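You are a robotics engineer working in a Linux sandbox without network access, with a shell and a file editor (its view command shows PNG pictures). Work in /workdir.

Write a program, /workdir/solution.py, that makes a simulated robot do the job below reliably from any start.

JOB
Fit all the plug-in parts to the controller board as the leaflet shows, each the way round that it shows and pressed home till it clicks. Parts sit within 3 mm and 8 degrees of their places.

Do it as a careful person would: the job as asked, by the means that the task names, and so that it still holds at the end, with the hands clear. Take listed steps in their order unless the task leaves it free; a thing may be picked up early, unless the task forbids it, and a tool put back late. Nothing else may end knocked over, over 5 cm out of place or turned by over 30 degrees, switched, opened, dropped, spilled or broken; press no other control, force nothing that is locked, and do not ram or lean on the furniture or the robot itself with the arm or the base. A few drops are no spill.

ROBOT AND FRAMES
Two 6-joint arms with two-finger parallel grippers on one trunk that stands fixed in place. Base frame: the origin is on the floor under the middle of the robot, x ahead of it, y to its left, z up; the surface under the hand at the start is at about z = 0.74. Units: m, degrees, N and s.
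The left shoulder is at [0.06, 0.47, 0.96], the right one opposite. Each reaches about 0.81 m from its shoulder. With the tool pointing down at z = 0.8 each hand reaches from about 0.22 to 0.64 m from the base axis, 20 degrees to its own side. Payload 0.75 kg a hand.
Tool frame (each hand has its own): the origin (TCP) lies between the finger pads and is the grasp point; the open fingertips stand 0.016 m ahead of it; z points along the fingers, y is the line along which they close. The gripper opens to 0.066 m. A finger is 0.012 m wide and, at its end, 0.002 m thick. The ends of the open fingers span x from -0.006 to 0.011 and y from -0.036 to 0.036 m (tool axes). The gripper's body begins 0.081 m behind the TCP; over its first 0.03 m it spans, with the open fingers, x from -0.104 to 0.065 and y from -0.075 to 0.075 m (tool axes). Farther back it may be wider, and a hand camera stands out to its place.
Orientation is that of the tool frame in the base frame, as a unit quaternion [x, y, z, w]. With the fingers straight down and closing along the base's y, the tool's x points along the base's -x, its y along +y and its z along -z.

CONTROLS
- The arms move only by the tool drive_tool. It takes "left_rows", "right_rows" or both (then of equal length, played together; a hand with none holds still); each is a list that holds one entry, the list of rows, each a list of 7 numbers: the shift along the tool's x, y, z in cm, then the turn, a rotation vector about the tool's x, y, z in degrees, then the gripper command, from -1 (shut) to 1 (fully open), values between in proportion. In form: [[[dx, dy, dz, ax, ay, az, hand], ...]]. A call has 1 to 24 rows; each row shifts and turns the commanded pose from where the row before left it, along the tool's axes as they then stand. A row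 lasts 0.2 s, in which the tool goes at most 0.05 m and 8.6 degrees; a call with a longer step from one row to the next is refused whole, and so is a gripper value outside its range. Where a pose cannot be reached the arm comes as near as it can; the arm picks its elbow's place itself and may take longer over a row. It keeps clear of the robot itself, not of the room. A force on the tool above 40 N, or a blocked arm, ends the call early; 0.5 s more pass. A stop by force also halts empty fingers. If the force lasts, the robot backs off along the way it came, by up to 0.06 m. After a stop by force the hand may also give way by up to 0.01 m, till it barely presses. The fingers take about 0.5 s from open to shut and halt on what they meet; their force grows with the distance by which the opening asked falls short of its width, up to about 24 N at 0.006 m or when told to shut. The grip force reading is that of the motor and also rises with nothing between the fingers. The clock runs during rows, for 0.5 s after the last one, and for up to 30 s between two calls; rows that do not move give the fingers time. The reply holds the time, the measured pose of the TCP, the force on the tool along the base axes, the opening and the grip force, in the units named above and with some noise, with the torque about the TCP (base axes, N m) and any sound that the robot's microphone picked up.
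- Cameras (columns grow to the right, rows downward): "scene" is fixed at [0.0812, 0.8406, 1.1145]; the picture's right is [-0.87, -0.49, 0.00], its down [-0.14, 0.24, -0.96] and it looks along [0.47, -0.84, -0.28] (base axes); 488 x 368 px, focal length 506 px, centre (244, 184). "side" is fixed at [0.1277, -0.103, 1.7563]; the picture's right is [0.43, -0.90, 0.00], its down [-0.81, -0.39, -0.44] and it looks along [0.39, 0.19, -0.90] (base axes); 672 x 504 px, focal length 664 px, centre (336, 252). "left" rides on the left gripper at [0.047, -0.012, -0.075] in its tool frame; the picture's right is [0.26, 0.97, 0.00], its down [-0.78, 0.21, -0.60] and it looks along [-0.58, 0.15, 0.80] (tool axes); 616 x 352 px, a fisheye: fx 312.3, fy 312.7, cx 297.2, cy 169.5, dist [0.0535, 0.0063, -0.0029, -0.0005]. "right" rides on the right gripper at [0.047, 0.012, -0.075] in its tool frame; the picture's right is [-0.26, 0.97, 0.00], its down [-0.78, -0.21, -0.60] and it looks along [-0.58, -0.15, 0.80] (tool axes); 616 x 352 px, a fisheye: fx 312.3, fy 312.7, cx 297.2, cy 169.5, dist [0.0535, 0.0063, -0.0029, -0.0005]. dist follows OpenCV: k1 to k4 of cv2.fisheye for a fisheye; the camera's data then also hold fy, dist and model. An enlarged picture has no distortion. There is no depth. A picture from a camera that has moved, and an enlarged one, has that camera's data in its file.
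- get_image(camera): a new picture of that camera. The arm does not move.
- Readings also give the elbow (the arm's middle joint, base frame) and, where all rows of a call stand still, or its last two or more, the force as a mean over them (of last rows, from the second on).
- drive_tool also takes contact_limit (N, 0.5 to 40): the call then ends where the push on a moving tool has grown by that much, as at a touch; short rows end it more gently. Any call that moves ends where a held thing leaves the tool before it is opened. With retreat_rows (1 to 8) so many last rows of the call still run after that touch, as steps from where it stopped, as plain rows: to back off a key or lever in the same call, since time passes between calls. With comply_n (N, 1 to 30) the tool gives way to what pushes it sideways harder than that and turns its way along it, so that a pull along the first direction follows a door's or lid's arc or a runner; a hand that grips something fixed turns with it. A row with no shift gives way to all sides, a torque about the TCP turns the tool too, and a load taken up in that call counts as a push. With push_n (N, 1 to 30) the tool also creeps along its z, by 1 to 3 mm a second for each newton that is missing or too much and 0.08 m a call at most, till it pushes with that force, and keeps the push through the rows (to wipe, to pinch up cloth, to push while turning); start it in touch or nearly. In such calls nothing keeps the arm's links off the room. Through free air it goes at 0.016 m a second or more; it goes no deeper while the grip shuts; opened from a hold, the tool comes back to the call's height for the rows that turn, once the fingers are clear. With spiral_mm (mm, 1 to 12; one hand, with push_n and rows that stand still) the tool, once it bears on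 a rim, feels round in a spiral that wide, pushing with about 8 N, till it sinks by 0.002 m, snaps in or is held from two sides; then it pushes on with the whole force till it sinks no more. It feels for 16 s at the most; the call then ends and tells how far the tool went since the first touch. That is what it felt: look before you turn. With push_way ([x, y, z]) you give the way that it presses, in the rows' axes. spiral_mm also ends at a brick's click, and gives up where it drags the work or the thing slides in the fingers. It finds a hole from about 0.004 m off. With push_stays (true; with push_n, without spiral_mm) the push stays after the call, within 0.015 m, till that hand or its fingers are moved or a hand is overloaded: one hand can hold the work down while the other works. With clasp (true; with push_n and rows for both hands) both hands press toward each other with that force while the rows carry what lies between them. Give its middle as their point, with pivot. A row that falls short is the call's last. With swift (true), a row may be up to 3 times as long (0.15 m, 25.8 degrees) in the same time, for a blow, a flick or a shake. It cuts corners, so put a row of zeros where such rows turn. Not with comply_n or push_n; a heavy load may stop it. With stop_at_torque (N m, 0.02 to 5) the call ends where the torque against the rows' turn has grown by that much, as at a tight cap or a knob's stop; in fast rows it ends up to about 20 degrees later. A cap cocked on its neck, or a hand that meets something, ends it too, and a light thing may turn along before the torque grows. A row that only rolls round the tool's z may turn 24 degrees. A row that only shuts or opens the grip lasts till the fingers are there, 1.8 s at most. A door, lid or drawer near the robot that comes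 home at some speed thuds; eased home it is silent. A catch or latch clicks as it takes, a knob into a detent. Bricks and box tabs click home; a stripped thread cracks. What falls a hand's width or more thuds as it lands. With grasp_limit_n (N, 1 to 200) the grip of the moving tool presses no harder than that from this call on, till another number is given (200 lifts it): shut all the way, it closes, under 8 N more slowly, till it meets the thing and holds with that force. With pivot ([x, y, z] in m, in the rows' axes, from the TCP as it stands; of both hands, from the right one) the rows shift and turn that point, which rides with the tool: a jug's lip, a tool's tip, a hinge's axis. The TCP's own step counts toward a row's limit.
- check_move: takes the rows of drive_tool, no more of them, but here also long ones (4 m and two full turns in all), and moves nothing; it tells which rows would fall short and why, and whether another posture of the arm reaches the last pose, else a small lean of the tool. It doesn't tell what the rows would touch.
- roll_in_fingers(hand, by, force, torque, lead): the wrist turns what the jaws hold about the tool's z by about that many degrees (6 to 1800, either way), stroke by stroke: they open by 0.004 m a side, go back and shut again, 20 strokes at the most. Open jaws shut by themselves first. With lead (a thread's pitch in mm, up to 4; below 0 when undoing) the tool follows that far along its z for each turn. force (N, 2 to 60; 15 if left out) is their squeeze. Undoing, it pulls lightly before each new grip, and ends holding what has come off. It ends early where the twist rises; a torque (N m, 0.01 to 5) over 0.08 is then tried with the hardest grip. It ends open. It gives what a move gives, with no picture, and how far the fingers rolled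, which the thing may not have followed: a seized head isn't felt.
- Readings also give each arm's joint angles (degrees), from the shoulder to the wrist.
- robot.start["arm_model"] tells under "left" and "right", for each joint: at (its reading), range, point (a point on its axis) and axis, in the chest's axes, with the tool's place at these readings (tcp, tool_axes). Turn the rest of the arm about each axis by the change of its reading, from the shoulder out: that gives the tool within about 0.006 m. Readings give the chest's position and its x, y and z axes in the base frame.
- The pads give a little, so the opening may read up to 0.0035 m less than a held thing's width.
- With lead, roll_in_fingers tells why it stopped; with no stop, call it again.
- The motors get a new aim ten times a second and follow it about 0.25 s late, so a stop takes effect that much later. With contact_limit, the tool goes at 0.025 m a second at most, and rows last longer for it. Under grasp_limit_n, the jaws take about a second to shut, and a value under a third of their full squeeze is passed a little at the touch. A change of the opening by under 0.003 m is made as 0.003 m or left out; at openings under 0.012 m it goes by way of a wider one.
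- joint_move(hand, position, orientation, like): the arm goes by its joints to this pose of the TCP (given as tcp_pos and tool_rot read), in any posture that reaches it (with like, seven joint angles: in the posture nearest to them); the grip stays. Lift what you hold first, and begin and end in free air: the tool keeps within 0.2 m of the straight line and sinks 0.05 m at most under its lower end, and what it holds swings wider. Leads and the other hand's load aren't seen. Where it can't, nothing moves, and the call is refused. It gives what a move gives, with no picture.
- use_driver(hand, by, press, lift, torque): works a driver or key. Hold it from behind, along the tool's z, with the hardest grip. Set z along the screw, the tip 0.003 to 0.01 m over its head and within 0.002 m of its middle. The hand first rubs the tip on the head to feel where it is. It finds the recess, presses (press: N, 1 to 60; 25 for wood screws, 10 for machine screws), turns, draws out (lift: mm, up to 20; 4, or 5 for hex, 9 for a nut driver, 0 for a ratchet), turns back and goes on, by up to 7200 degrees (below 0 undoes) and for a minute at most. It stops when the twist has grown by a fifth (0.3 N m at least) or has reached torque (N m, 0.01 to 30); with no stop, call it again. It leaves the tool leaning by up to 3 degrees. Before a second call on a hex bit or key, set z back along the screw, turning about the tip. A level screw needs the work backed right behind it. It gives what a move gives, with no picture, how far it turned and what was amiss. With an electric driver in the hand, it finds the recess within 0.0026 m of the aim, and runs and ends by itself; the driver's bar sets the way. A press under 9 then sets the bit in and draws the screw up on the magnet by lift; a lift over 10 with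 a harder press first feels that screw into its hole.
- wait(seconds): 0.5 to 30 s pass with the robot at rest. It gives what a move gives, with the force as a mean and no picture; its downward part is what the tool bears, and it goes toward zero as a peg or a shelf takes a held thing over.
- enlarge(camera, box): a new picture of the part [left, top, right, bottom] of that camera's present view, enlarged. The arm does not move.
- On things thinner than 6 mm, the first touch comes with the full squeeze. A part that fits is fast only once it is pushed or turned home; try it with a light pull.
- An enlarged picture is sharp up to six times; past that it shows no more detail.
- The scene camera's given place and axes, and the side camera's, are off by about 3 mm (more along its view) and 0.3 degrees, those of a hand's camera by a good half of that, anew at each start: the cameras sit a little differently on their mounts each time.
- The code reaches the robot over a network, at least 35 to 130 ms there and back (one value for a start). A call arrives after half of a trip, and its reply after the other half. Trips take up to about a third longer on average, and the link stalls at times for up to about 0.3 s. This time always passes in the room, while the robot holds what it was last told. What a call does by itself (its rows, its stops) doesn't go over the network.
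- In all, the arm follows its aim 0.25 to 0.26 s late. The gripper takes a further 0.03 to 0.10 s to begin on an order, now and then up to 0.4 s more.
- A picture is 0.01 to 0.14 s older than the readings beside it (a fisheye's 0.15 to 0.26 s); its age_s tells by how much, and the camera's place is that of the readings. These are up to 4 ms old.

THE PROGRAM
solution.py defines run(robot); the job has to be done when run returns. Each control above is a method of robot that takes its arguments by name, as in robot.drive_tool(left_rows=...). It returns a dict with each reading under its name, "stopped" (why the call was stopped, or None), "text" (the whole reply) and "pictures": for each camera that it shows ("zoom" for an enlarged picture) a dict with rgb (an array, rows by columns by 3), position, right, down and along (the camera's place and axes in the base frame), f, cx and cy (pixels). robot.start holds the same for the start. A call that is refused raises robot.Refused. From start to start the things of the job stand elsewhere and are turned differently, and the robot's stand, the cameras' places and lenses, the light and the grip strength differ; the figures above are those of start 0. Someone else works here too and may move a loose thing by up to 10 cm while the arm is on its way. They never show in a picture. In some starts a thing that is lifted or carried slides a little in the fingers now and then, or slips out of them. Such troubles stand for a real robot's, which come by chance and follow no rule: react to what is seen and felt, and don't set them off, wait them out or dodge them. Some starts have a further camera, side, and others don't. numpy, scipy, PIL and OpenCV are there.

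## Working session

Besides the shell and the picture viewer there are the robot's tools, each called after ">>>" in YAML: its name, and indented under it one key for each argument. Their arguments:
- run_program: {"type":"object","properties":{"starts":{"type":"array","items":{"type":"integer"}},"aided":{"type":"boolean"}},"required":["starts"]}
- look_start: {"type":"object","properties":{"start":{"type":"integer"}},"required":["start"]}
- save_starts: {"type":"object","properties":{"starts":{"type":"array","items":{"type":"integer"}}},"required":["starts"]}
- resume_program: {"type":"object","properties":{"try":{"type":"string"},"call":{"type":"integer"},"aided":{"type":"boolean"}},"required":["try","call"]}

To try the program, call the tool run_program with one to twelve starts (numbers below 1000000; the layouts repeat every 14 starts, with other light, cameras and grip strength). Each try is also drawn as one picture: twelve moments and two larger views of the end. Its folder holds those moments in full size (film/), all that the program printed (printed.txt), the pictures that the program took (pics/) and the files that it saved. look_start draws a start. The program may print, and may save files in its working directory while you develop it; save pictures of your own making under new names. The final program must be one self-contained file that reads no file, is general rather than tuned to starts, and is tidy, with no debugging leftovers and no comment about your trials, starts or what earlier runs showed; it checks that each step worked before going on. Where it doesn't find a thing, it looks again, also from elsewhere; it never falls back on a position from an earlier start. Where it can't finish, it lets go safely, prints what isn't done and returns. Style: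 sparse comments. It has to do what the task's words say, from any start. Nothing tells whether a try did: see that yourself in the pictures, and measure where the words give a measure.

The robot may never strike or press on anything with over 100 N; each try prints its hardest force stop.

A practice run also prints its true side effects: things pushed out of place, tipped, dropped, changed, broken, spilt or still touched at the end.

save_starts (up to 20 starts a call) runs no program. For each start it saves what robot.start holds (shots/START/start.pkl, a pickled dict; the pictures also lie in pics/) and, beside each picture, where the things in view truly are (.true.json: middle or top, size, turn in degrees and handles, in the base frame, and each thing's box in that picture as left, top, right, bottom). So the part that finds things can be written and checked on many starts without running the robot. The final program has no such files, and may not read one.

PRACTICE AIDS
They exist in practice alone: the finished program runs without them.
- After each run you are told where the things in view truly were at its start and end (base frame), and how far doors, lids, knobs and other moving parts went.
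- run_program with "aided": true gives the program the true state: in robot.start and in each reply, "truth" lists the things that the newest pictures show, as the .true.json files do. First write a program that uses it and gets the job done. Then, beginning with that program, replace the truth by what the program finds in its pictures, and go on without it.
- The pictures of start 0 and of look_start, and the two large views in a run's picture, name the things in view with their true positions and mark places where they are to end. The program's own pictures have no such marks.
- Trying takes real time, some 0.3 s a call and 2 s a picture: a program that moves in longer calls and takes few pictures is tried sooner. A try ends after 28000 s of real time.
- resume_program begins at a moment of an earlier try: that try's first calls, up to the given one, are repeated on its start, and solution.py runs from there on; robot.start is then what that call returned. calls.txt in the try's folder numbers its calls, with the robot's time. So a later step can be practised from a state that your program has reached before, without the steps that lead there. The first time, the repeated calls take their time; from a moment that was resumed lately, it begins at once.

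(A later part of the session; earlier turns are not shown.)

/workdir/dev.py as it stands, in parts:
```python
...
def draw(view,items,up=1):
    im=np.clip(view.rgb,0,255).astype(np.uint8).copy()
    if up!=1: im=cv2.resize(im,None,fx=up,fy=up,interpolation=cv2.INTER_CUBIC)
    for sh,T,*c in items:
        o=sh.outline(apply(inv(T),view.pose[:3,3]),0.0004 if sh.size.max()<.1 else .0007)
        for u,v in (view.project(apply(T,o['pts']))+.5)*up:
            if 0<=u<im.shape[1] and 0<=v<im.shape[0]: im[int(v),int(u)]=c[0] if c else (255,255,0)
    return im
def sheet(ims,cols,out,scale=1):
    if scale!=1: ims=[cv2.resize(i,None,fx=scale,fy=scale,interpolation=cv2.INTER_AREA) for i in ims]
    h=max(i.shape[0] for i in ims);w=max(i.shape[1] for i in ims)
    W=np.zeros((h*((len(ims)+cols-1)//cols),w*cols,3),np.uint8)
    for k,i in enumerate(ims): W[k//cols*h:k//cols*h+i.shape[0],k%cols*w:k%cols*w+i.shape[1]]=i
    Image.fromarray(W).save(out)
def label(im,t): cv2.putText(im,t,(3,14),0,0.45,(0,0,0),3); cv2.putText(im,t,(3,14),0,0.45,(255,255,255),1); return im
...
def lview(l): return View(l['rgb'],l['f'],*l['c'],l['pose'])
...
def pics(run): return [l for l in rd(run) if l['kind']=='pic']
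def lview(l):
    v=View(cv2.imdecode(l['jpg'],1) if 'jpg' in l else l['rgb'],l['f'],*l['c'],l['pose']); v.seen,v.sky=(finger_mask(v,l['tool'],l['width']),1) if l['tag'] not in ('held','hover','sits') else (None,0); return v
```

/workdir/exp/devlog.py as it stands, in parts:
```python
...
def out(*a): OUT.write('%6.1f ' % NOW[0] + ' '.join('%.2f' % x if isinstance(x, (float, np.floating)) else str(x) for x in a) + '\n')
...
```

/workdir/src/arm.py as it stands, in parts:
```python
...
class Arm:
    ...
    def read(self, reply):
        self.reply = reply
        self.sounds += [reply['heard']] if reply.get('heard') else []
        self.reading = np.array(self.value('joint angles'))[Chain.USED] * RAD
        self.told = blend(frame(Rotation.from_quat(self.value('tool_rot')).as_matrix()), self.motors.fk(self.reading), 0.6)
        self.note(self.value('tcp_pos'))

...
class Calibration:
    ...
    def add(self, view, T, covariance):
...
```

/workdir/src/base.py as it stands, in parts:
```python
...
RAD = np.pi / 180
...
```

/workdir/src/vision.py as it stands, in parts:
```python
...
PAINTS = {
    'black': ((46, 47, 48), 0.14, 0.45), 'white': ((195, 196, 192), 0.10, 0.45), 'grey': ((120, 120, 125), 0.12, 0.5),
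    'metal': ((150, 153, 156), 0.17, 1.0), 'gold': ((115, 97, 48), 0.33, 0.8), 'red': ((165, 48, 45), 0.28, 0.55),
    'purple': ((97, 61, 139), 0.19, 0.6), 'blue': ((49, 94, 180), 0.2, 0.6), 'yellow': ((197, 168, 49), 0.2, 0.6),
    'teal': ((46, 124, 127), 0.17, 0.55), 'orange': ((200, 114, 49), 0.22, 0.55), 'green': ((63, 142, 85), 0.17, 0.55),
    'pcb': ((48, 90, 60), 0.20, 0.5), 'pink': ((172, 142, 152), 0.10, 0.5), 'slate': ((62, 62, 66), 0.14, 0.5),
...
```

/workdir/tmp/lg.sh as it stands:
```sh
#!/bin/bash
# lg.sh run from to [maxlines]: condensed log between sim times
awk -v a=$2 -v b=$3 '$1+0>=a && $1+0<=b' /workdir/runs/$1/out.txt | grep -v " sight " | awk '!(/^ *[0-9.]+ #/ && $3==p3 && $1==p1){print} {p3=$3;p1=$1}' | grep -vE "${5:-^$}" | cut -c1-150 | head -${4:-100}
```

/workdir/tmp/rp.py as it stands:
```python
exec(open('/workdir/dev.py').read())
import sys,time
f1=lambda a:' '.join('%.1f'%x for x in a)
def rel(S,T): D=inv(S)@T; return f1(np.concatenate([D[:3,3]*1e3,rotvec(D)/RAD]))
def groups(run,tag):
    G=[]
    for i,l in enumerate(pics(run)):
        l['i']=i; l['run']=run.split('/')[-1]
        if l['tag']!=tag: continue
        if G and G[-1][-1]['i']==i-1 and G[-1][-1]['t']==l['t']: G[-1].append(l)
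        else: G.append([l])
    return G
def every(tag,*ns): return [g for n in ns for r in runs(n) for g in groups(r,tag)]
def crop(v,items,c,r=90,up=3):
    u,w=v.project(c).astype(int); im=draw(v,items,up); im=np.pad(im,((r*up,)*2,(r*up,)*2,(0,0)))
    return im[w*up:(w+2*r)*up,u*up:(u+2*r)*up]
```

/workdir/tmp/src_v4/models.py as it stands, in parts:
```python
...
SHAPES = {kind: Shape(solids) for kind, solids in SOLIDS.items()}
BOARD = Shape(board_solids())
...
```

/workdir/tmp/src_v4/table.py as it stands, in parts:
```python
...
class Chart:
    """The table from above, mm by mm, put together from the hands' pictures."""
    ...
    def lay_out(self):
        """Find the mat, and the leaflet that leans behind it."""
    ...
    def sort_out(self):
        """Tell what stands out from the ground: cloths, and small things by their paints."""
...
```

```bash
cd /workdir && cat > tmp/s1.py <<'E'
import glob,re,sys,numpy as np
np.set_printoptions(precision=2,suppress=True,linewidth=170)
R=[]
for r in sorted(glob.glob('/workdir/runs/%s_*'%sys.argv[1])):
    kind=None;last=None;q=None;n=0
    for s in open(r+'/out.txt'):
        w=s.split()
        if len(w)<3: continue
        if w[1]=='=====': kind=' '.join(w[2:w.index('cpu')])
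        if w[1]=='insert': q=list(map(float,w[6:12])); arm=w[2]; tilt=float(w[4]); n=0
        if w[1]=='down' and 'rot' in w: last=list(map(float,w[2:5])); n+=1
        elif w[1]=='step' and last is not None:
            i=w.index('miss'); m=list(map(float,w[i+1:i+4])); R.append((r[-3:],kind,arm,float(w[0]),last+m+q+[tilt,n])); last=None; n=0
A=np.array([x[4] for x in R]); d=A[:,3:5]-A[:,:2]
print(len(A),'down',A[:,:3].mean(0),A[:,:3].std(0),'n',A[:,-1].mean(),'shift',d.mean(0),d.std(0))
for k in sorted(set(x[1].split()[-1] for x in R)):
    for a in ('left','right'):
        m=np.array([x[1].split()[-1]==k and x[2]==a for x in R])
        if m.any(): print(k,a,m.sum(),'shift',d[m].mean(0),d[m].std(0),'z',A[m,5].mean().round(1),A[m,5].std().round(1),'n %.1f'%A[m,-1].mean())
for name,c in (('sh',7),('el',8),('wp',10),('tilt',12),('dz',2),('dr',0)):
    o=np.argsort(A[:,c]); print(name,[ '%.1f:%.2f±%.2f'%(A[i,c].mean(),d[i,0].mean(),d[i,0].std()) for i in np.array_split(o,6)])
E
python3 tmp/s1.py 031
```

```text
293 down [ 0.   -0.07  0.19] [0.59 0.69 1.08] n 4.4709897610921505 shift [0.18 0.02] [1.11 0.57]
driver left 46 shift [-0.34  0.1 ] [1.78 0.47] z 5.1 1.5 n 3.8
driver right 9 shift [-0.18 -0.56] [0.55 0.42] z 6.0 0.3 n 4.6
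fuse left 2 shift [0.05 0.15] [0.05 0.45] z 5.2 0.0 n 3.5
fuse right 54 shift [0.34 0.02] [0.89 0.51] z 7.7 1.6 n 4.9
knob left 1 shift [-1.  -0.8] [0. 0.] z 8.0 0.0 n 4.0
knob right 2 shift [-0.4 -0.4] [1.1 0.1] z 9.5 2.3 n 3.0
plug left 6 shift [-0.52  0.03] [0.3  0.23] z 2.6 1.4 n 4.2
plug right 8 shift [-0.29  0.25] [0.27 0.59] z 5.0 1.4 n 3.5
processor left 11 shift [-0.22  0.33] [0.8  0.46] z 4.8 0.9 n 3.9
processor right 3 shift [-0.3  0.8] [0.8  0.24] z 5.3 0.3 n 5.3
regulator left 3 shift [-0.8  0.4] [0.7  0.36] z 4.7 0.4 n 6.0
regulator right 2 shift [-0.4  -0.35] [0.1  0.25] z 4.7 0.1 n 4.0
relay left 5 shift [0.58 0.  ] [0.47 0.3 ] z 5.8 0.5 n 5.0
relay right 13 shift [-0.35 -0.29] [1.   0.72] z 7.8 1.8 n 6.2
sink left 92 shift [0.53 0.02] [0.98 0.66] z 1.8 0.7 n 4.2
sink right 36 shift [0.54 0.03] [0.46 0.37] z 4.2 1.0 n 5.1
sh ['49.3:0.38±0.85', '54.8:0.22±0.76', '57.7:0.23±1.92', '59.8:0.43±1.12', '62.5:-0.03±0.72', '66.7:-0.11±0.65']
el ['40.8:-0.17±0.66', '47.1:0.23±0.74', '49.6:0.37±1.22', '53.5:0.11±1.84', '58.6:0.34±0.80', '70.1:0.24±0.86']
wp ['21.0:0.27±0.94', '26.7:-0.19±1.93', '36.8:0.52±0.79', '43.9:0.40±0.80', '50.6:-0.02±0.78', '58.6:0.12±0.75']
tilt ['24.0:0.32±0.89', '33.0:0.65±0.68', '38.5:-0.05±1.81', '44.7:0.12±0.72', '49.1:0.03±1.23', '55.3:0.04±0.74']
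dz ['-1.2:0.70±0.79', '-0.6:0.39±0.66', '-0.2:0.41±0.55', '0.3:0.00±0.76', '1.0:-0.16±0.86', '1.9:-0.24±2.04']
dr ['-0.8:0.90±0.74', '-0.4:0.55±0.46', '-0.2:0.52±0.55', '0.1:0.31±0.60', '0.4:-0.13±0.63', '0.9:-1.06±1.81']
```

```bash
cd /workdir && cat > tmp/l2.sh <<'E'
#!/bin/bash
# l2.sh run from to [max] [exclude]
/workdir/tmp/lg.sh $1 $2 $3 100000 "  down|view|slip|stops so far: [0-9]+$|${5:-^$}" | sed -E 's/ to [-0-9. ]+bias/ b/; s/ rot [-0-9. ]+sh/ sh/; s/ up [-0-9. ]+q/ q/; s/ w [0-9.]+$//; s/-0\.0/0/g; s/ 0\.0/ 0/g; s/^ *([0-9]+)\.[0-9]/\1/' | awk '{$1=$1};1' | cut -c1-135 | head -${4:-80}
E
chmod +x tmp/l2.sh; tmp/l2.sh 031_start298 180 830 130
```

```text
182 #18 survey right
182 ===== red driver cpu 7.51 MB 200
182 spot red driver 630.0 385.0 759.0 False 0.47 0.33 07 07 06 06
202 #19 part left red driver 0.60 1.01 460 0
202 pick left inf right inf
202 pick left inf right inf
202 pick left 10.9 right inf
202 pick left 12.4 right inf
202 grasp left 30.00 tilt 8.91 in part 8.00 q 8.0 54.9 56.5 2.7 59.8 -15.1
214 #22 hover left 0.74 1.15 0 0.2 0 0 0.2 0
222 settled 0.91 0.3 0.6 0.5 -0.1 0.2 0.1
224 grip 30.00 28.90
226 #23 held left 0.67 1.07 135 -0.2 -0.1 0.1 0.1 0.3 0
226 direct left inf
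226 stop 10.83 across 15.50
231 #24 held left 0.61 1.00 122 0 0 -0.1 0.1 -0.1 -0.1
235 down -0.3 -0.4 0.1 0.1 0 -0.1
240 spot red driver 350.6 -0.2 747.6 True 0.33 07 07 06 06 05
263 #25 part right red driver 0.58 0.95 408 0
263 pick left 8.3 right inf
263 pick left 9.8 right inf
263 pick left 8.3 right 10.8
263 pick left 9.8 right 12.3
263 grasp left 37.30 tilt 51.91 in part 52.00 q 43.5 46.2 96.7 88.6 40.4 -129.9
279 #28 hover left 0.57 0.95 0.3 0 -0.2 0 0.4 -0.1
284 settled 0.69 0.2 -0.6 -0.1 0.2 0 -0.1
286 grip 37.30 36.50
288 #29 held left 0.59 0.95 108 0 -0.1 0.4 -0.3 0.1 0.1
288 direct left 6.01
288 stop 11.71 across 15.76
293 insert left tilt 52.84 q 39.0 69.3 37.9 -11.6 21.1 14.4
308 #30 held left 0.42 0.73 117 0.6 0.3 0.1 -0.3 -0.6 -0.4
317 step 7 b -0.6 0 miss -0.2 0.4 6.2 F 4.9 -0.1 8.3 sh 68.1
318 step 11 b -0.5 -0.2 miss -0.1 0.5 6.1 F -5.8 0.3 11.0 sh 68.9
319 step 15 b -0.4 -0.4 miss 0.5 0.2 3.5 F -5.6 0.5 12.7 sh 69.4
321 step 19 b -0.7 -0.4 miss 0.1 -0.5 2.3 F 19.7 -0.6 10.5 sh 70.0
322 step 23 b -0.7 -0.2 miss -0.3 -0.8 1.7 F 14.1 -1.0 11.1 sh 70.0
323 step 27 b -0.5 0.1 miss -0.4 -0.5 1.5 F 6.4 -0.9 12.8 sh 70.0
325 step 30 b -0.4 0.3 miss -0.5 -1.1 0.9 F 15.4 -0.5 10.6 sh 70.0
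331 #32 held left 0.48 0.83 146 -1.8 -2.2 4.4 -13.4 -0.2 -0.5
331 after False -0.3 -2.2 3.7 -13.2 0 -0.5
332 SETBACK no straight way for the left arm
348 direct left inf
348 stop inf across 16.14
373 #34 held left 0.47 0.80 156 -1.6 1.1 0.4 5.9 8.1 1.2
373 offer 0.74 0.1 0.3 -0.3 -0.1 0 0
377 settled 0.81 0 -0.3 -0.8 -0.1 -0.3 0.6
379 grip 23.00 22.40
393 #36 held right 0.50 0.78 74 0.6 -1.2 0.1 0.9 -0.7 -0.3
393 direct right inf
393 stop inf across 11.97
411 #37 held right 0.55 0.91 174 0 0.3 0.5 -0.5 0.4 0
411 offer 0.92 0 0 0 0 0 0
416 settled 0.27 0.2 0.1 0 -0.2 0.2 0
419 grip 37.30 36.50
428 #39 held left 0.67 1.01 122 -0.2 -0.1 0.6 -0.2 -0.4 0
428 direct left 6.18
428 stop 11.74 across 15.85
437 RESYNC left 9.55 0.78 39.1 64.4 38.9 -11.3 24.7 13.5
438 insert left tilt 52.66 q 39.1 69.4 37.8 -13.2 20.8 15.7
449 #40 held left 0.54 0.89 174 0.1 0 -0.3 -0.2 -0.2 -0.1
456 step 7 b 0 0 miss -0.2 1.0 5.3 F 0.3 0 7.8 sh 68.6
473 !! left None stopped in row 5 (left hand): the held thing left the tool; the commanded pose is now the measured one
473 SETBACK the left arm was stopped
490 FELL 652.6 0.2 752.0
499 #42 survey left
500 #43 strays left red driver 1.00 -111.9 78.5 29.0 0.98 -109.3 -82.1 29.0 0.98 59.3 -55.0 29.0 0.87 -92.9 13.3 29.0 0.55 -59.1 -43.5 
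503 #44 strays left red driver 1.00 -111.9 78.5 29.0 0.98 -109.3 -82.1 29.0 0.98 59.3 -55.0 29.0 0.87 -92.9 13.3 29.0 0.55 -59.1 -43.5 
503 spot red driver 693.9 -58.0 782.0 True 0.33 07 07 06 06 06
526 #45 part right red driver 09 0.32 -45 0
532 #48 survey right
532 spot red driver 675.7 101.6 782.0 True 0.33 0.16 07 06 06 06
549 #49 part left red driver 08 0.34 -38 0
557 #52 survey left
557 spot red driver 510.5 58.2 782.0 True 0.33 0.16 07 06 06 06
568 #53 part left red driver 05 0.20 -49 0
573 #56 survey left
573 spot red driver 668.7 5.0 782.0 True 0.33 0.16 07 07 06 06
585 #57 part left red driver 0.54 0.91 335 0
585 pick left inf right inf
585 pick left inf right inf
585 pick left 17.5 right inf
585 pick left 19.0 right inf
585 grasp left 37.30 tilt 56.22 in part 36.00 q 33.8 67.6 42.5 43.2 19.6 -27.0
597 #60 hover left 0.49 0.85 0.1 0.1 -0.1 0.2 -0.1 0.1
605 settled 3.59 -3.3 -0.5 -1.2 -0.1 -0.2 -0.6
605 SETBACK the fingers did not get to it
614 spot red driver 654.6 13.0 790.9 True 0.33 0.16 07 07 06 06
627 #61 part left red driver 0.53 0.89 325 0
627 pick left inf right inf
627 pick left inf right inf
627 pick left 17.7 right inf
627 pick left 19.2 right inf
627 grasp left 37.30 tilt 56.59 in part 36.00 q 34.5 67.0 44.1 40.4 16.6 -25.0
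639 #64 hover left 0.34 0.70 0 0.6 0.2 0.2 -0.4 0.2
645 settled 0.65 -0.5 -0.1 0.3 0.1 -0.2 -0.2
648 grip 37.30 36.50
650 #65 held left 0.51 0.84 99 -0.7 0.8 0.3 0.6 -1.8 0.4
650 direct left inf
650 stop 11.28 across 15.78
657 #66 held left 0.58 0.95 122 0.1 0 -0.1 -0.1 0 0
662 down -0.7 0.3 0.1 0.1 0.3 -0.4
666 spot red driver 350.2 -0.7 747.4 True 0.33 0.16 07 07 06 06
685 #67 part right red driver 0.58 0.95 408 0
685 pick left 9.3 right inf
685 pick left 10.8 right inf
685 pick left 9.3 right 10.9
685 pick left 10.8 right 12.4
685 grasp left 37.30 tilt 51.90 in part 52.00 q 43.4 46.5 96.1 87.4 40.9 -129.4
702 #70 hover left 0.56 0.94 0.4 0.1 -0.3 0 0.5 -0.1
707 settled 0.54 0.5 -0.2 0.2 0 -0.1 -0.3
709 grip 37.30 36.50
713 #71 held left 0.59 0.95 109 0 -0.1 0.4 -0.2 0.2 -0.2
713 direct left 5.29
713 stop 11.72 across 15.92
718 insert left tilt 53.25 q 39.0 69.7 37.3 -12.2 21.3 15.0
734 #72 held left 0.55 0.90 178 -0.2 -0.1 -0.1 -0.1 -0.1 0
748 step 7 b -0.2 0 miss 1.4 -0.4 8.8 F 5.7 -0.4 4.3 sh 67.8
761 step 7 b -0.1 0 miss 0.3 0.6 5.5 F -1.9 1.7 6.6 sh 69.0
778 step 7 b -0.7 0 miss 0.1 -0.2 5.4 F 7.7 -0.3 6.1 sh 67.7
779 step 11 b -0.8 0 miss 0.3 0.2 4.8 F -8.5 1.0 11.9 sh 69.3
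780 step 15 b -0.9 -0.1 miss 0.2 0.1 4.3 F 5.9 0.5 14.7 sh 69.8
781 step 19 b -1.0 -0.2 miss -0.7 0.2 3.1 F 7.4 -0.4 13.1 sh 70.0
783 step 23 b -0.7 -0.2 miss -0.9 0.2 2.6 F -3.3 -0.4 14.5 sh 70.0
784 step 27 b -0.4 -0.3 miss -0.9 0.2 2.6 F 2.8 -0.5 15.2 sh 70.0
785 step 30 b 0.3 -0.5 miss -0.9 0.2 2.6 F 3.1 -0.1 13.4 sh 70.0
791 #74 held left 0.44 0.76 115 -1.0 1.3 0.6 7.8 5.7 0.1
791 after False 0.1 0.5 3.2 8.2 5.6 0
795 !! left None stopped in row 5 (left hand): the held thing left the tool; the commanded pose is now the measured one
795 SETBACK the left arm was stopped
```

```bash
cd /workdir && tmp/l2.sh 031_start301 2866 3020 24; echo; tmp/l2.sh 031_start301 3226 3262 8; echo; tmp/l2.sh 031_start295 2990 3030 8; echo; tmp/l2.sh 031_start303 4325 4365 8; grep -E "SETBACK no way" -B8 runs/031_start*/out.txt | grep " part " | awk '{print $1,$2,$3,$4,$5,$6,$7,$8,$9}' | cut -c9-80 | awk 'NR%3==0' | awk '!s[$1 $5 $6]++' | head -30
```

```text
2866 RESULT 10 red fuse done clicked True fail 0 regrip 1 pokes 0 sim 201 wall 334
2866 ===== blue fuse cpu 272.42 MB 503
2866 SURVEY
2875 #355 survey left
2878 #356 survey left
2880 #357 survey left
2883 #358 survey left
2885 #359 survey left
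2887 #360 survey left
2889 #361 survey left
2892 #362 survey left
2895 #363 survey left
2905 #364 survey right
2911 #365 survey right
2915 #366 survey right
2917 #367 survey right
2923 #368 survey right
2930 #369 survey right
2934 #370 survey right
2941 #371 survey right
2947 #372 survey right
2954 #373 strays left blue fuse 0.47 -2.9 -54.5 29.0 0.45 -0.8 -30.8 29.0 0.29 34.6 -16.3 29.0 0.29 74.1 -56.6 29.0 0.27 -80.3 -16.1 29
2967 #374 strays right blue fuse 0.47 -2.9 -54.5 29.0 0.45 -0.8 -30.8 29.0 0.29 34.6 -16.3 29.0 0.29 74.1 -56.6 29.0 0.27 -80.3 -16.1 2
2967 spot blue fuse 480.7 67.7 782.0 True 0.64

3226 RESULT 11 blue fuse FAILED the fingers did not get to it clicked False fail 6 regrip 0 pokes 0 sim 359 wall 465
3226 ===== relay cpu 295.64 MB 503
3226 spot relay 679.0 113.0 759.0 False 0.73
3238 #398 part left relay 0.68 1.08 340 0
3238 pick left inf right inf
3238 pick left inf right inf
3238 pick left inf right inf
3238 pick left inf right inf

3010 #272 part right relay 0.68 1.08 353 0
3010 pick left inf right inf
3010 pick left inf right inf
3010 pick left inf right inf
3010 pick left inf right inf
3010 SETBACK no way to take it

4325 RESULT 15 plug FAILED no way to take it clicked False fail 4 regrip 2 pokes 0 sim 403 wall 464
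4325 ===== plug cpu 423.89 MB 557
4325 spot plug 623.0 -94.0 759.0 False 0.77 0.72 0.41 0.15 04
4340 #418 part right plug 0.65 1.06 375 0
4340 pick left inf right inf
4340 pick left inf right inf
4340 pick left inf right inf
4340 pick left inf right inf
_start295/out.txt-2734.4 #240 part right red fuse 0.61 1.00 130
_start295/out.txt-2862.3 #263 part right red fuse 0.60 0.93 115
_start295/out.txt-3010.6 #274 part right relay 0.68 1.08 353 0
_start295/out.txt-3049.9 #277 part right relay 0.62 1.03 327 0
_start295/out.txt-3091.7 #280 part right relay 0.68 1.09 352 0
_start295/out.txt-3130.7 #283 part right relay 0.74 1.16 371 0
_start295/out.txt-3164.2 #286 part right relay 0.72 1.13 363 0
_start295/out.txt-3199.4 #289 part right relay 0.68 1.10 354 0
_start298/out.txt-4609.7 #385 part right plug 0.33 0.65 107 0
_start301/out.txt-2984.0 #377 part left blue fuse 0.49 0.77 17
_start301/out.txt-3238.3 #400 part left relay 0.68 1.08 340 0
_start301/out.txt-3271.5 #403 part left relay 0.59 0.99 305 0
_start301/out.txt-3304.7 #406 part left relay 0.65 1.05 327 0
_start301/out.txt-3334.2 #409 part left relay 0.65 1.05 330 0
_start301/out.txt-3367.6 #412 part left relay 0.67 1.06 335 0
_start301/out.txt-3399.8 #415 part left relay 0.60 1.00 308 0
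_start301/out.txt-4796.0 #556 part right knob 0.41 0.70 68 21
_start303/out.txt-4244.8 #411 part right plug 0.65 1.06 373 0
_start303/out.txt-4275.8 #414 part right plug 0.63 1.04 361 0
_start303/out.txt-4310.4 #417 part right plug 0.65 1.06 373 0
_start303/out.txt-4340.9 #420 part right plug 0.65 1.06 375 0
_start303/out.txt-4377.6 #423 part right plug 0.63 1.03 359 0
_start303/out.txt-4408.5 #426 part right plug 0.64 1.05 369 0
_start303/out.txt-4442.6 #429 part right plug 0.59 1.00 338 0
_start303/out.txt-4473.4 #432 part right plug 0.63 1.04 362 0
_start303/out.txt-4511.4 #435 part right plug 0.58 0.99 334 0
```

```bash
cd /workdir && cat > tmp/ms.py <<'E'
exec(open('/workdir/dev.py').read())
import sys
# ms.py cols scale run:idx,idx run:idx ...
ims=[]
for a in sys.argv[3:]:
    r,I=a.split(':'); P=pics(r if '_' in r else '0*_start'+r) if '_' in r else pics(sorted(glob.glob('/workdir/runs/*_start'+r))[-1])
    for i in eval('np.r_['+I+']'):
        l=P[i]; v=lview(l); ims.append(label(draw(v,[(BOARD if k=='board' else SHAPES[k],T) for k,T in l['items'] if k]),'%s %d %s %s'%(r[-3:],i,l['tag'],' '.join('%.2f'%x if isinstance(x,float) else str(x) for x in l['notes'])[:36])))
sheet(ims,int(sys.argv[1]),'/workdir/tmp/a.png',float(sys.argv[2]))
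E
python3 tmp/ms.py 4 0.62 295:240,263,274 298:385 301:377,400,556 303:411
```

```text
(no output)
```

View /workdir/tmp/a.png

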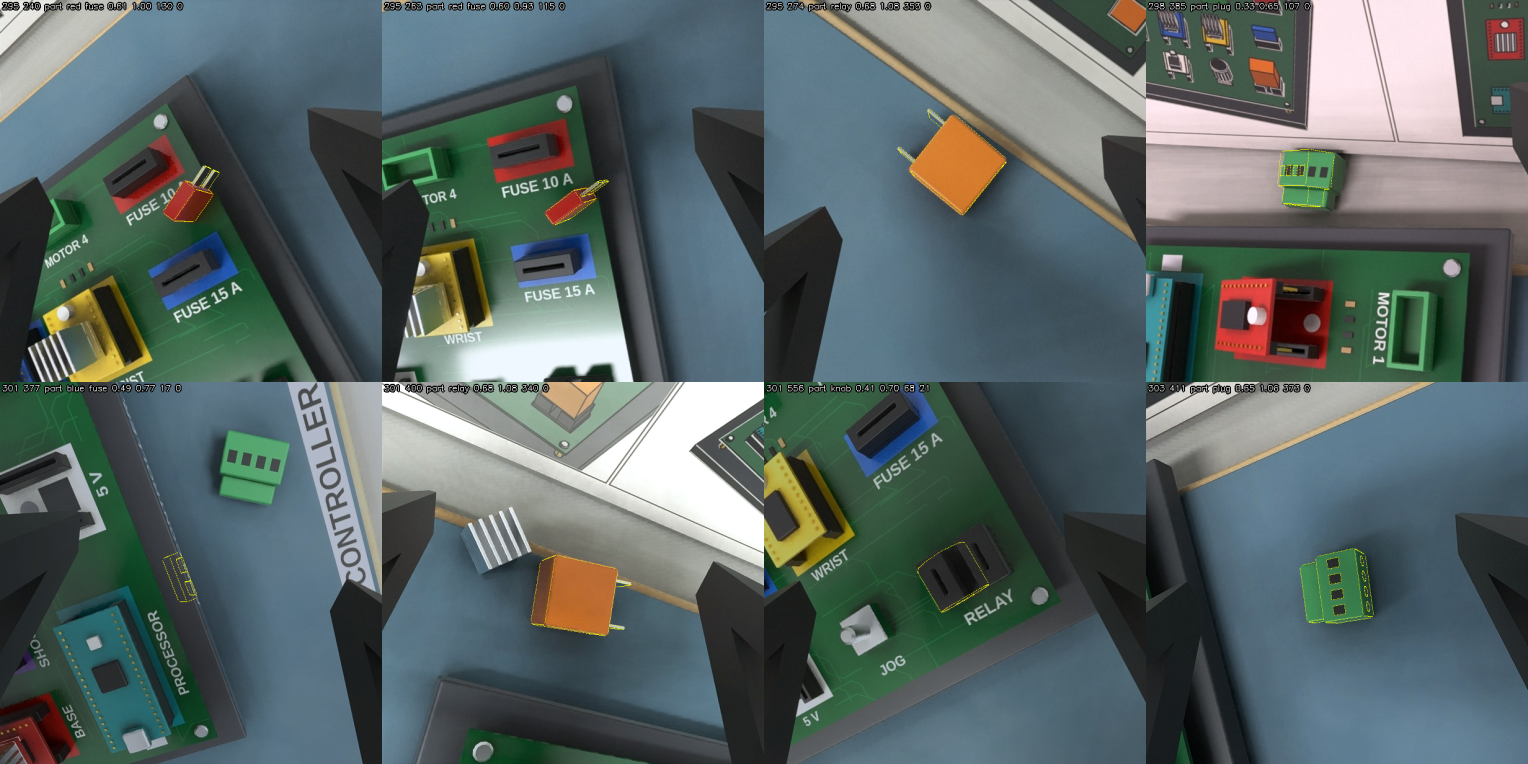

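```bash
cd /workdir && for r in 301 305 295 303 298; do echo == $r; grep -E " spot | part | gone |=====|SURVEY" runs/031_start$r/out.txt | awk '{ if($2=="spot"){s=""; for(i=3;i<=NF;i++){ if($i ~ /^-?[0-9]+\.0$/ || $i ~ /^-?[0-9]+\.[0-9]$/){s=s" "int($i)} else if($i=="True"){s=s"H"; break} else if($i=="False"){s=s" "$(i+1); break} }; sp=s; n=0} else if($2=="====="){printf("\n%s%s:",$3,($4=="cpu"?"":$4))} else if($2=="SURVEY"){printf(" SURVEY")} else if(n++==0){ if($3=="gone") printf(" [%s gone]",sp); else printf(" [%s %s %s/%s]",sp,$2,$(NF-2),$(NF-1)) } }' | awk 'gsub(/\[/,"[")>2' | cut -c1-520; echo; done
```

```text
== 301
heatsink: [ 587 -209 747 1.00 gone] [ 455 -318 747 1.00 #53 0.14/-92] [ 573 -253 747 1.00 gone] [ 448 -236 747 1.00 #59 0.27/-42] [ 561 -231 747 1.00 gone] [ 446 -212 747 1.00 #65 0.22/-62] [ 544 -204 747 1.00 gone] [ 585 377 759 0.50 #71 1.02/513]
heatsink: [ 457 -35 759 0.50 gone] [ 450 137 759 0.50 gone] [ 541 341 759 0.50 #83 0.89/429]
heatsink: [ 427 -46 759 0.50 #100 0.42/40] [ 508 -337 747 0.50 #104 0.21/-63] [ 591 -298 747 1.00 gone] [ 586 -317 747 0.50 #110 0.23/-56] [ 594 -228 747 1.00 gone] [ 457 -282 747 0.50 gone] [ 527 -259 747 1.00 gone] [ 445 -296 747 0.50 #120 0.13/-94] [ 574 -282 747 1.00 gone] [ 590 -265 747 0.50 gone] SURVEY [ 482 17 782H #148 0.54/32] [ 482 -14 782H #152 0.31/-2] [ 480 41 782H #156 0.54/37] [ 480 60 782H #160 0.59/32] [ 591 -296 747 1.00 gone] [ 598 -272 747 1.00 gone] [ 598 -209 747 1.00 gone] [ 469 -293 747 1.0
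heatsink: [ 462 -320 747 0.50 gone] [ 579 -258 747 1.00 gone] [ 593 -317 747 0.50 #182 0.25/-48] [ 599 -227 747 0.50 gone] [ 500 -285 747 0.50 gone] [ 557 -290 747 1.00 gone] [ 582 -200 747 0.50 gone] [ 454 -283 747 0.50 #194 0.26/-51] [ 577 -222 747 0.50 gone] [ 448 -239 747 0.50 #200 0.28/-37] SURVEY [ 482 13 782H #224 0.64/33] [ 480 62 782H #228 0.52/31] [ 482 -16 782H #232 0.26/-42] [ 640 35 782H #236 0.41/-5] [ 593 -253 747 1.00 gone] [ 590 -235 747 0.50 gone] [ 483 -284 747 1.00 gone] [ 541 -305 747 1.00 gone
processor: [ 634 -180 747 0.49 #252 0.72/343] [ 631 -171 759H #256 0.97/539] [ 350 1 748H #262 0.75/403]
regulator: [ 640 -281 747 0.80 gone] [ 613 -263 747 0.80 gone] [ 483 -292 747 0.40 gone] [ 583 -243 747 0.40 gone] [ 655 -223 747 0.40 gone] [ 654 -301 747 0.40 gone] [ 594 -297 747 0.40 gone] [ 592 -262 747 0.40 gone] [ 586 -279 747 0.40 gone] [ 522 -238 747 0.80 gone] SURVEY [ 479 69 782H #313 0.42/8] [ 482 -35 782H #317 0.28/-30] [ 637 -282 747 0.80 gone] [ 613 -263 747 0.80 gone] [ 506 -291 747 0.40 gone] [ 482 -292 747 0.40 gone] [ 585 -305 747 0.40 gone] [ 594 -246 747 0.40 gone] [ 523 -258 747 0.40 gone] [ 6
bluefuse: SURVEY [ 480 67 782H #375 0.77/17] [ 512 -198 747 0.64 #378 1.09/195] [ 511 -196 755H #382 1.06/186] [ 510 -196 755H #386 1.09/195] [ 510 -196 755H #390 1.08/193] [ 510 -196 755H #394 1.09/195]
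relay: [ 679 113 759 0.73 #398 1.08/340] [ 676 106 759 0.71 #401 0.99/305] [ 677 107 759 0.70 #404 1.05/327] [ 677 107 759 0.70 #407 1.05/330] [ 677 107 759 0.70 #410 1.06/335] [ 677 107 759 0.70 #413 1.00/308]
plug: [ 451 38 759 0.73 #432 1.08/388] [ 346 1 751H #441 0.88/201] [ 346 2 751H #445 0.98/290]
plug: [ 415 412 747 0.57 #453 0.97/256] [ 349 0 750H #464 0.88/203] [ 346 5 753H #472 1.07/301] [ 589 -142 762H #480 1.19/428] [ 350 -1 752H #489 1.05/270] [ 533 -145 762H #497 1.08/386]
knob: [ 648 -266 747 0.32 gone] [ 678 133 759 0.13 #508 0.39/-7] [ 566 210 759 0.04 #512 0.34/-10] [ 411 258 759 0.04 gone] [ 539 432 747 0.04 gone] [ 653 -268 747 0.04 gone] SURVEY [ 570 53 782H #542 0.39/3] [ 571 0 782H #546 0.31/-17] [ 522 -45 782H #550 0.83/33] [ 522 -51 775H #554 0.70/68] [ 563 208 759 0.34 gone] [ 647 -266 747 0.29 gone] [ 605 -90 759 0.17 gone] [ 648 -259 747 0.21 gone] [ 673 139 759 0.17 #565 0.37/-8] [ 489 440 747 0.13 gone] [ 564 211 759 0.13 #571 0.36/-8]

== 305
reddriver: [ 467 -266 759 0.37 #19 0.38/0] [ 741 -131 747 0.14 #23 0.32/-51] [ 737 -82 747 0.12 gone] [ 520 -311 759 0.11 #29 0.25/-56] [ 673 -183 759 0.06 gone] [ 618 -92 759 0.07 gone] [ 608 168 759 0.06 #37 0.49/84] [ 350 -2 748H #43 0.49/80] [ 692 -50 782H #60 0.27/-47] [ 495 18 782H #64 0.37/-1] [ 695 -26 782H #68 0.35/-19] [ 694 -4 782H #72 0.36/-23] [ 754 -71 747 0.11 #76 0.37/-26] [ 588 200 759 0.06 #80 0.37/1] [ 549 -192 759 0.03 gone] [ 618 -94 759 0.04 #86 0.23/-40] [ 586 208 759 0.02 #90 0.34/-16] [ 707
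yellowdriver: [ 749 -119 747 0.19 #166 0.38/-11] [ 519 -312 759 0.11 #170 0.25/-58] [ 620 -92 759 0.07 gone] [ 437 2 759 0.06 gone] [ 543 -197 759 0.05 gone] [ 669 -170 759 0.04 gone] [ 619 -93 759 0.04 #182 0.31/-15] [ 733 -72 747 0.06 #186 0.35/-32] [ 678 -170 759 0.02 #190 0.19/-76] [ 549 -192 759 0.03 gone] SURVEY [ 685 110 782H #216 0.20/-68] [ 495 18 782H #220 1.00/368]
redfuse: [ 467 -265 759 0.63 #292 1.12/226] [ 469 -268 755H #296 1.09/215] [ 469 -268 755H #300 1.08/213] [ 469 -268 755H #304 1.12/227] [ 454 207 763H #319 1.07/217] [ 457 -107 762H #334 0.98/124]
bluefuse: [ 386 -120 747 0.37 #348 1.06/216] [ 447 198 765H #363 1.12/229] [ 443 313 764H #379 1.12/230] [ 458 324 760H #389 0.98/184]
relay: [ 615 -76 759 0.68 #404 0.87/250] [ 344 2 753H #413 0.90/232] [ 349 0 755H #426 0.92/235] [ 349 0 754H #441 0.93/233]

== 295
reddriver: [ 409 -279 759 0.36 gone] [ 505 -285 759 0.38 #21 0.43/16] [ 720 333 747 0.34 #25 0.98/449]
heatsink: [ 633 -260 759 0.92 #99 0.47/73] [ 543 -151 759 0.94 gone] [ 521 231 759 0.90 #105 0.82/355]
redfuse: [ 504 -287 759 0.65 #202 1.01/196] [ 590 -67 782H #238 1.00/130] SURVEY [ 590 -67 782H #261 0.93/115]
relay: [ 667 -152 759 0.67 #272 1.08/353] [ 667 -152 759 0.70 #275 1.03/327] [ 667 -152 759 0.70 #278 1.09/352] [ 667 -152 759 0.70 #281 1.16/371] [ 667 -152 759 0.70 #284 1.13/363] [ 667 -152 759 0.70 #287 1.10/354]
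plug: [ 469 345 759 0.80 #312 1.05/377] [ 345 -4 754H #318 0.33/-10] [ 344 -30 747 0.74 #322 1.02/355] [ 362 1 755H #328 1.15/426] [ 351 -2 752H #337 0.84/198] [ 350 -5 753H #345 1.05/277] [ 352 1 752H #351 0.79/192]

== 303
heatsink: [ 671 365 759 0.81 #81 0.86/402] [ 351 -2 750H #93 0.92/491] [ 349 -1 748H #112 0.85/428]
processor: [ 544 -167 759 0.44 #172 0.86/517] [ 351 0 749H #178 0.89/564] [ 462 157 773H #191 0.56/142] [ 352 2 749H #200 0.84/470]
regulator: [ 559 -262 759 0.68 #208 0.32/-29] [ 462 124 759 0.52 #212 0.33/-14] [ 712 -243 747 0.46 #216 0.75/228]
plug: [ 469 256 759 0.82 #277 1.02/359] [ 459 -98 767H #294 1.00/256] [ 457 -97 766H #308 1.02/266] [ 688 -37 782H #326 0.25/-41] [ 684 119 782H #330 0.07/-86] [ 688 77 782H #334 0.08/-82] [ 690 42 782H #338 0.13/-68] [ 484 171 759 0.82 #342 1.09/395]
plug: [ 438 304 759 0.77 #371 1.15/422] [ 352 0 752H #377 0.86/221] [ 351 1 752H #385 1.13/293] [ 688 -37 782H #393 0.16/-70] [ 684 119 782H #397 0.10/-82] [ 688 81 782H #401 0.11/-81] [ 690 46 782H #405 0.13/-84] [ 622 -97 759 0.75 #409 1.06/373] [ 623 -94 759 0.77 #412 1.04/361] [ 623 -93 759 0.78 #415 1.06/373]
plug: [ 623 -94 759 0.77 #418 1.06/375] [ 623 -94 759 0.78 #421 1.03/359] [ 623 -94 759 0.78 #424 1.05/369] [ 623 -94 759 0.78 #427 1.00/338] [ 623 -94 759 0.77 #430 1.04/362] [ 623 -94 759 0.78 #433 0.99/334]

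== 298
reddriver: [ 630 385 759 0.47 #19 1.01/460] [ 350 0 747H #25 0.95/408] [ 693 -58 782H #45 0.32/-45] [ 675 101 782H #49 0.34/-38] [ 510 58 782H #53 0.20/-49] [ 668 5 782H #57 0.91/335] [ 654 13 790H #61 0.89/325] [ 350 0 747H #67 0.95/408]
heatsink: [ 508 240 759 0.93 #119 0.83/376] [ 451 221 762H #131 0.87/403] [ 348 -1 751H #137 0.88/439] [ 347 -1 750H #145 0.95/502] [ 347 -1 748H #149 0.78/347]
heatsink: [ 756 -104 747 0.93 gone] [ 524 -262 759 0.91 #175 0.44/64] [ 611 180 759 0.86 #179 0.87/410] [ 609 176 760H #183 0.89/430] [ 613 171 761H #187 0.81/360] [ 350 -4 749H #205 0.92/473]
processor: [ 608 -136 759 0.60 #228 0.88/544] [ 351 5 747H #234 0.95/612] [ 350 2 749H #248 0.94/614]
plug: [ 477 176 759 0.82 #336 0.94/310] [ 348 4 750H #345 0.96/280] [ 342 7 752H #357 1.01/297] [ 342 7 751H #361 1.00/283] [ 695 -55 782H #371 0.11/-67] [ 684 101 782H #375 0.14/-64] [ 698 -17 782H #379 0.22/-48] [ 696 -2 782H #383 0.65/107] [ 434 143 759 0.81 #386 1.16/415]
plug: [ 443 -125 759 0.80 #395 1.09/391] [ 459 -110 762H #403 1.06/366] [ 348 1 750H #412 0.97/242]
```

```bash
cd /workdir && cat > tmp/ch.py <<'E'
exec(open('/workdir/tmp/rp.py').read())
def chart_of(r):
    S=[l for l in pics(r) if l['tag']=='survey'][:18]
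    c=Chart(S[0]['board'])
    for l in S: c.add(lview(l),l['point'],0.2)
    c.lay_out(); c.sort_out(); return c
def rgb_of(t):
    t=t.astype(np.float32); m=np.exp(t[...,2]); a=t[...,0]*m/0.707; b=t[...,1]*m/0.408; s=3*(m-22)
    B=(s-b)/3; return np.clip(np.stack([(s-B+a)/2,(s-B-a)/2,B],-1),0,255).astype(np.uint8)
def show(c):
    im=np.ascontiguousarray(rgb_of(c.tints)); pal=np.array([p[0] for p in PAINTS.values()],np.uint8)
    p=pal[c.paint]; p[c.paint==c.BARE]=255; p[c.paint==c.GREY]=(255,0,255); p[c.cloth>0]=(200,255,255); p[~c.open]=(230,230,200)
    for x in (im,p): x[np.abs(c.beyond.astype(np.float32))<0.001]=(255,0,0)
    return [np.ascontiguousarray(x[150:760,130:1300][::-1,::-1]) for x in (im,p)]
if __name__=='__main__':
    ims=[]
    for r in [sorted(glob.glob('/workdir/runs/*_start'+a))[-1] for a in sys.argv[1:]]:
        c=chart_of(r); print(r[-3:],f1(c.mat[:3,3]*1e3),'%.1f'%(np.arctan2(c.mat[1,0],c.mat[0,0])/RAD),f1(c.half*1e3),f1(np.array(c.leaflet)*1e3)); ims+=show(c)
    im=np.concatenate([np.concatenate(ims[k:k+2],1) for k in range(0,len(ims),2)],0)
    cv2.imwrite('/workdir/tmp/a.png',cv2.resize(im,None,fx=0.68,fy=0.68,interpolation=cv2.INTER_AREA)[...,::-1])
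E
python3 tmp/ch.py 301 305 298
```

```text
301 548.5 113.2 752.0 1.6 139.3 282.2 169.3 -330.0 114.0
305 544.1 32.6 752.0 0.5 139.1 369.0 177.1 -90.0 354.0
298 545.6 31.5 752.0 1.7 139.5 368.9 179.5 -126.0 318.0
```

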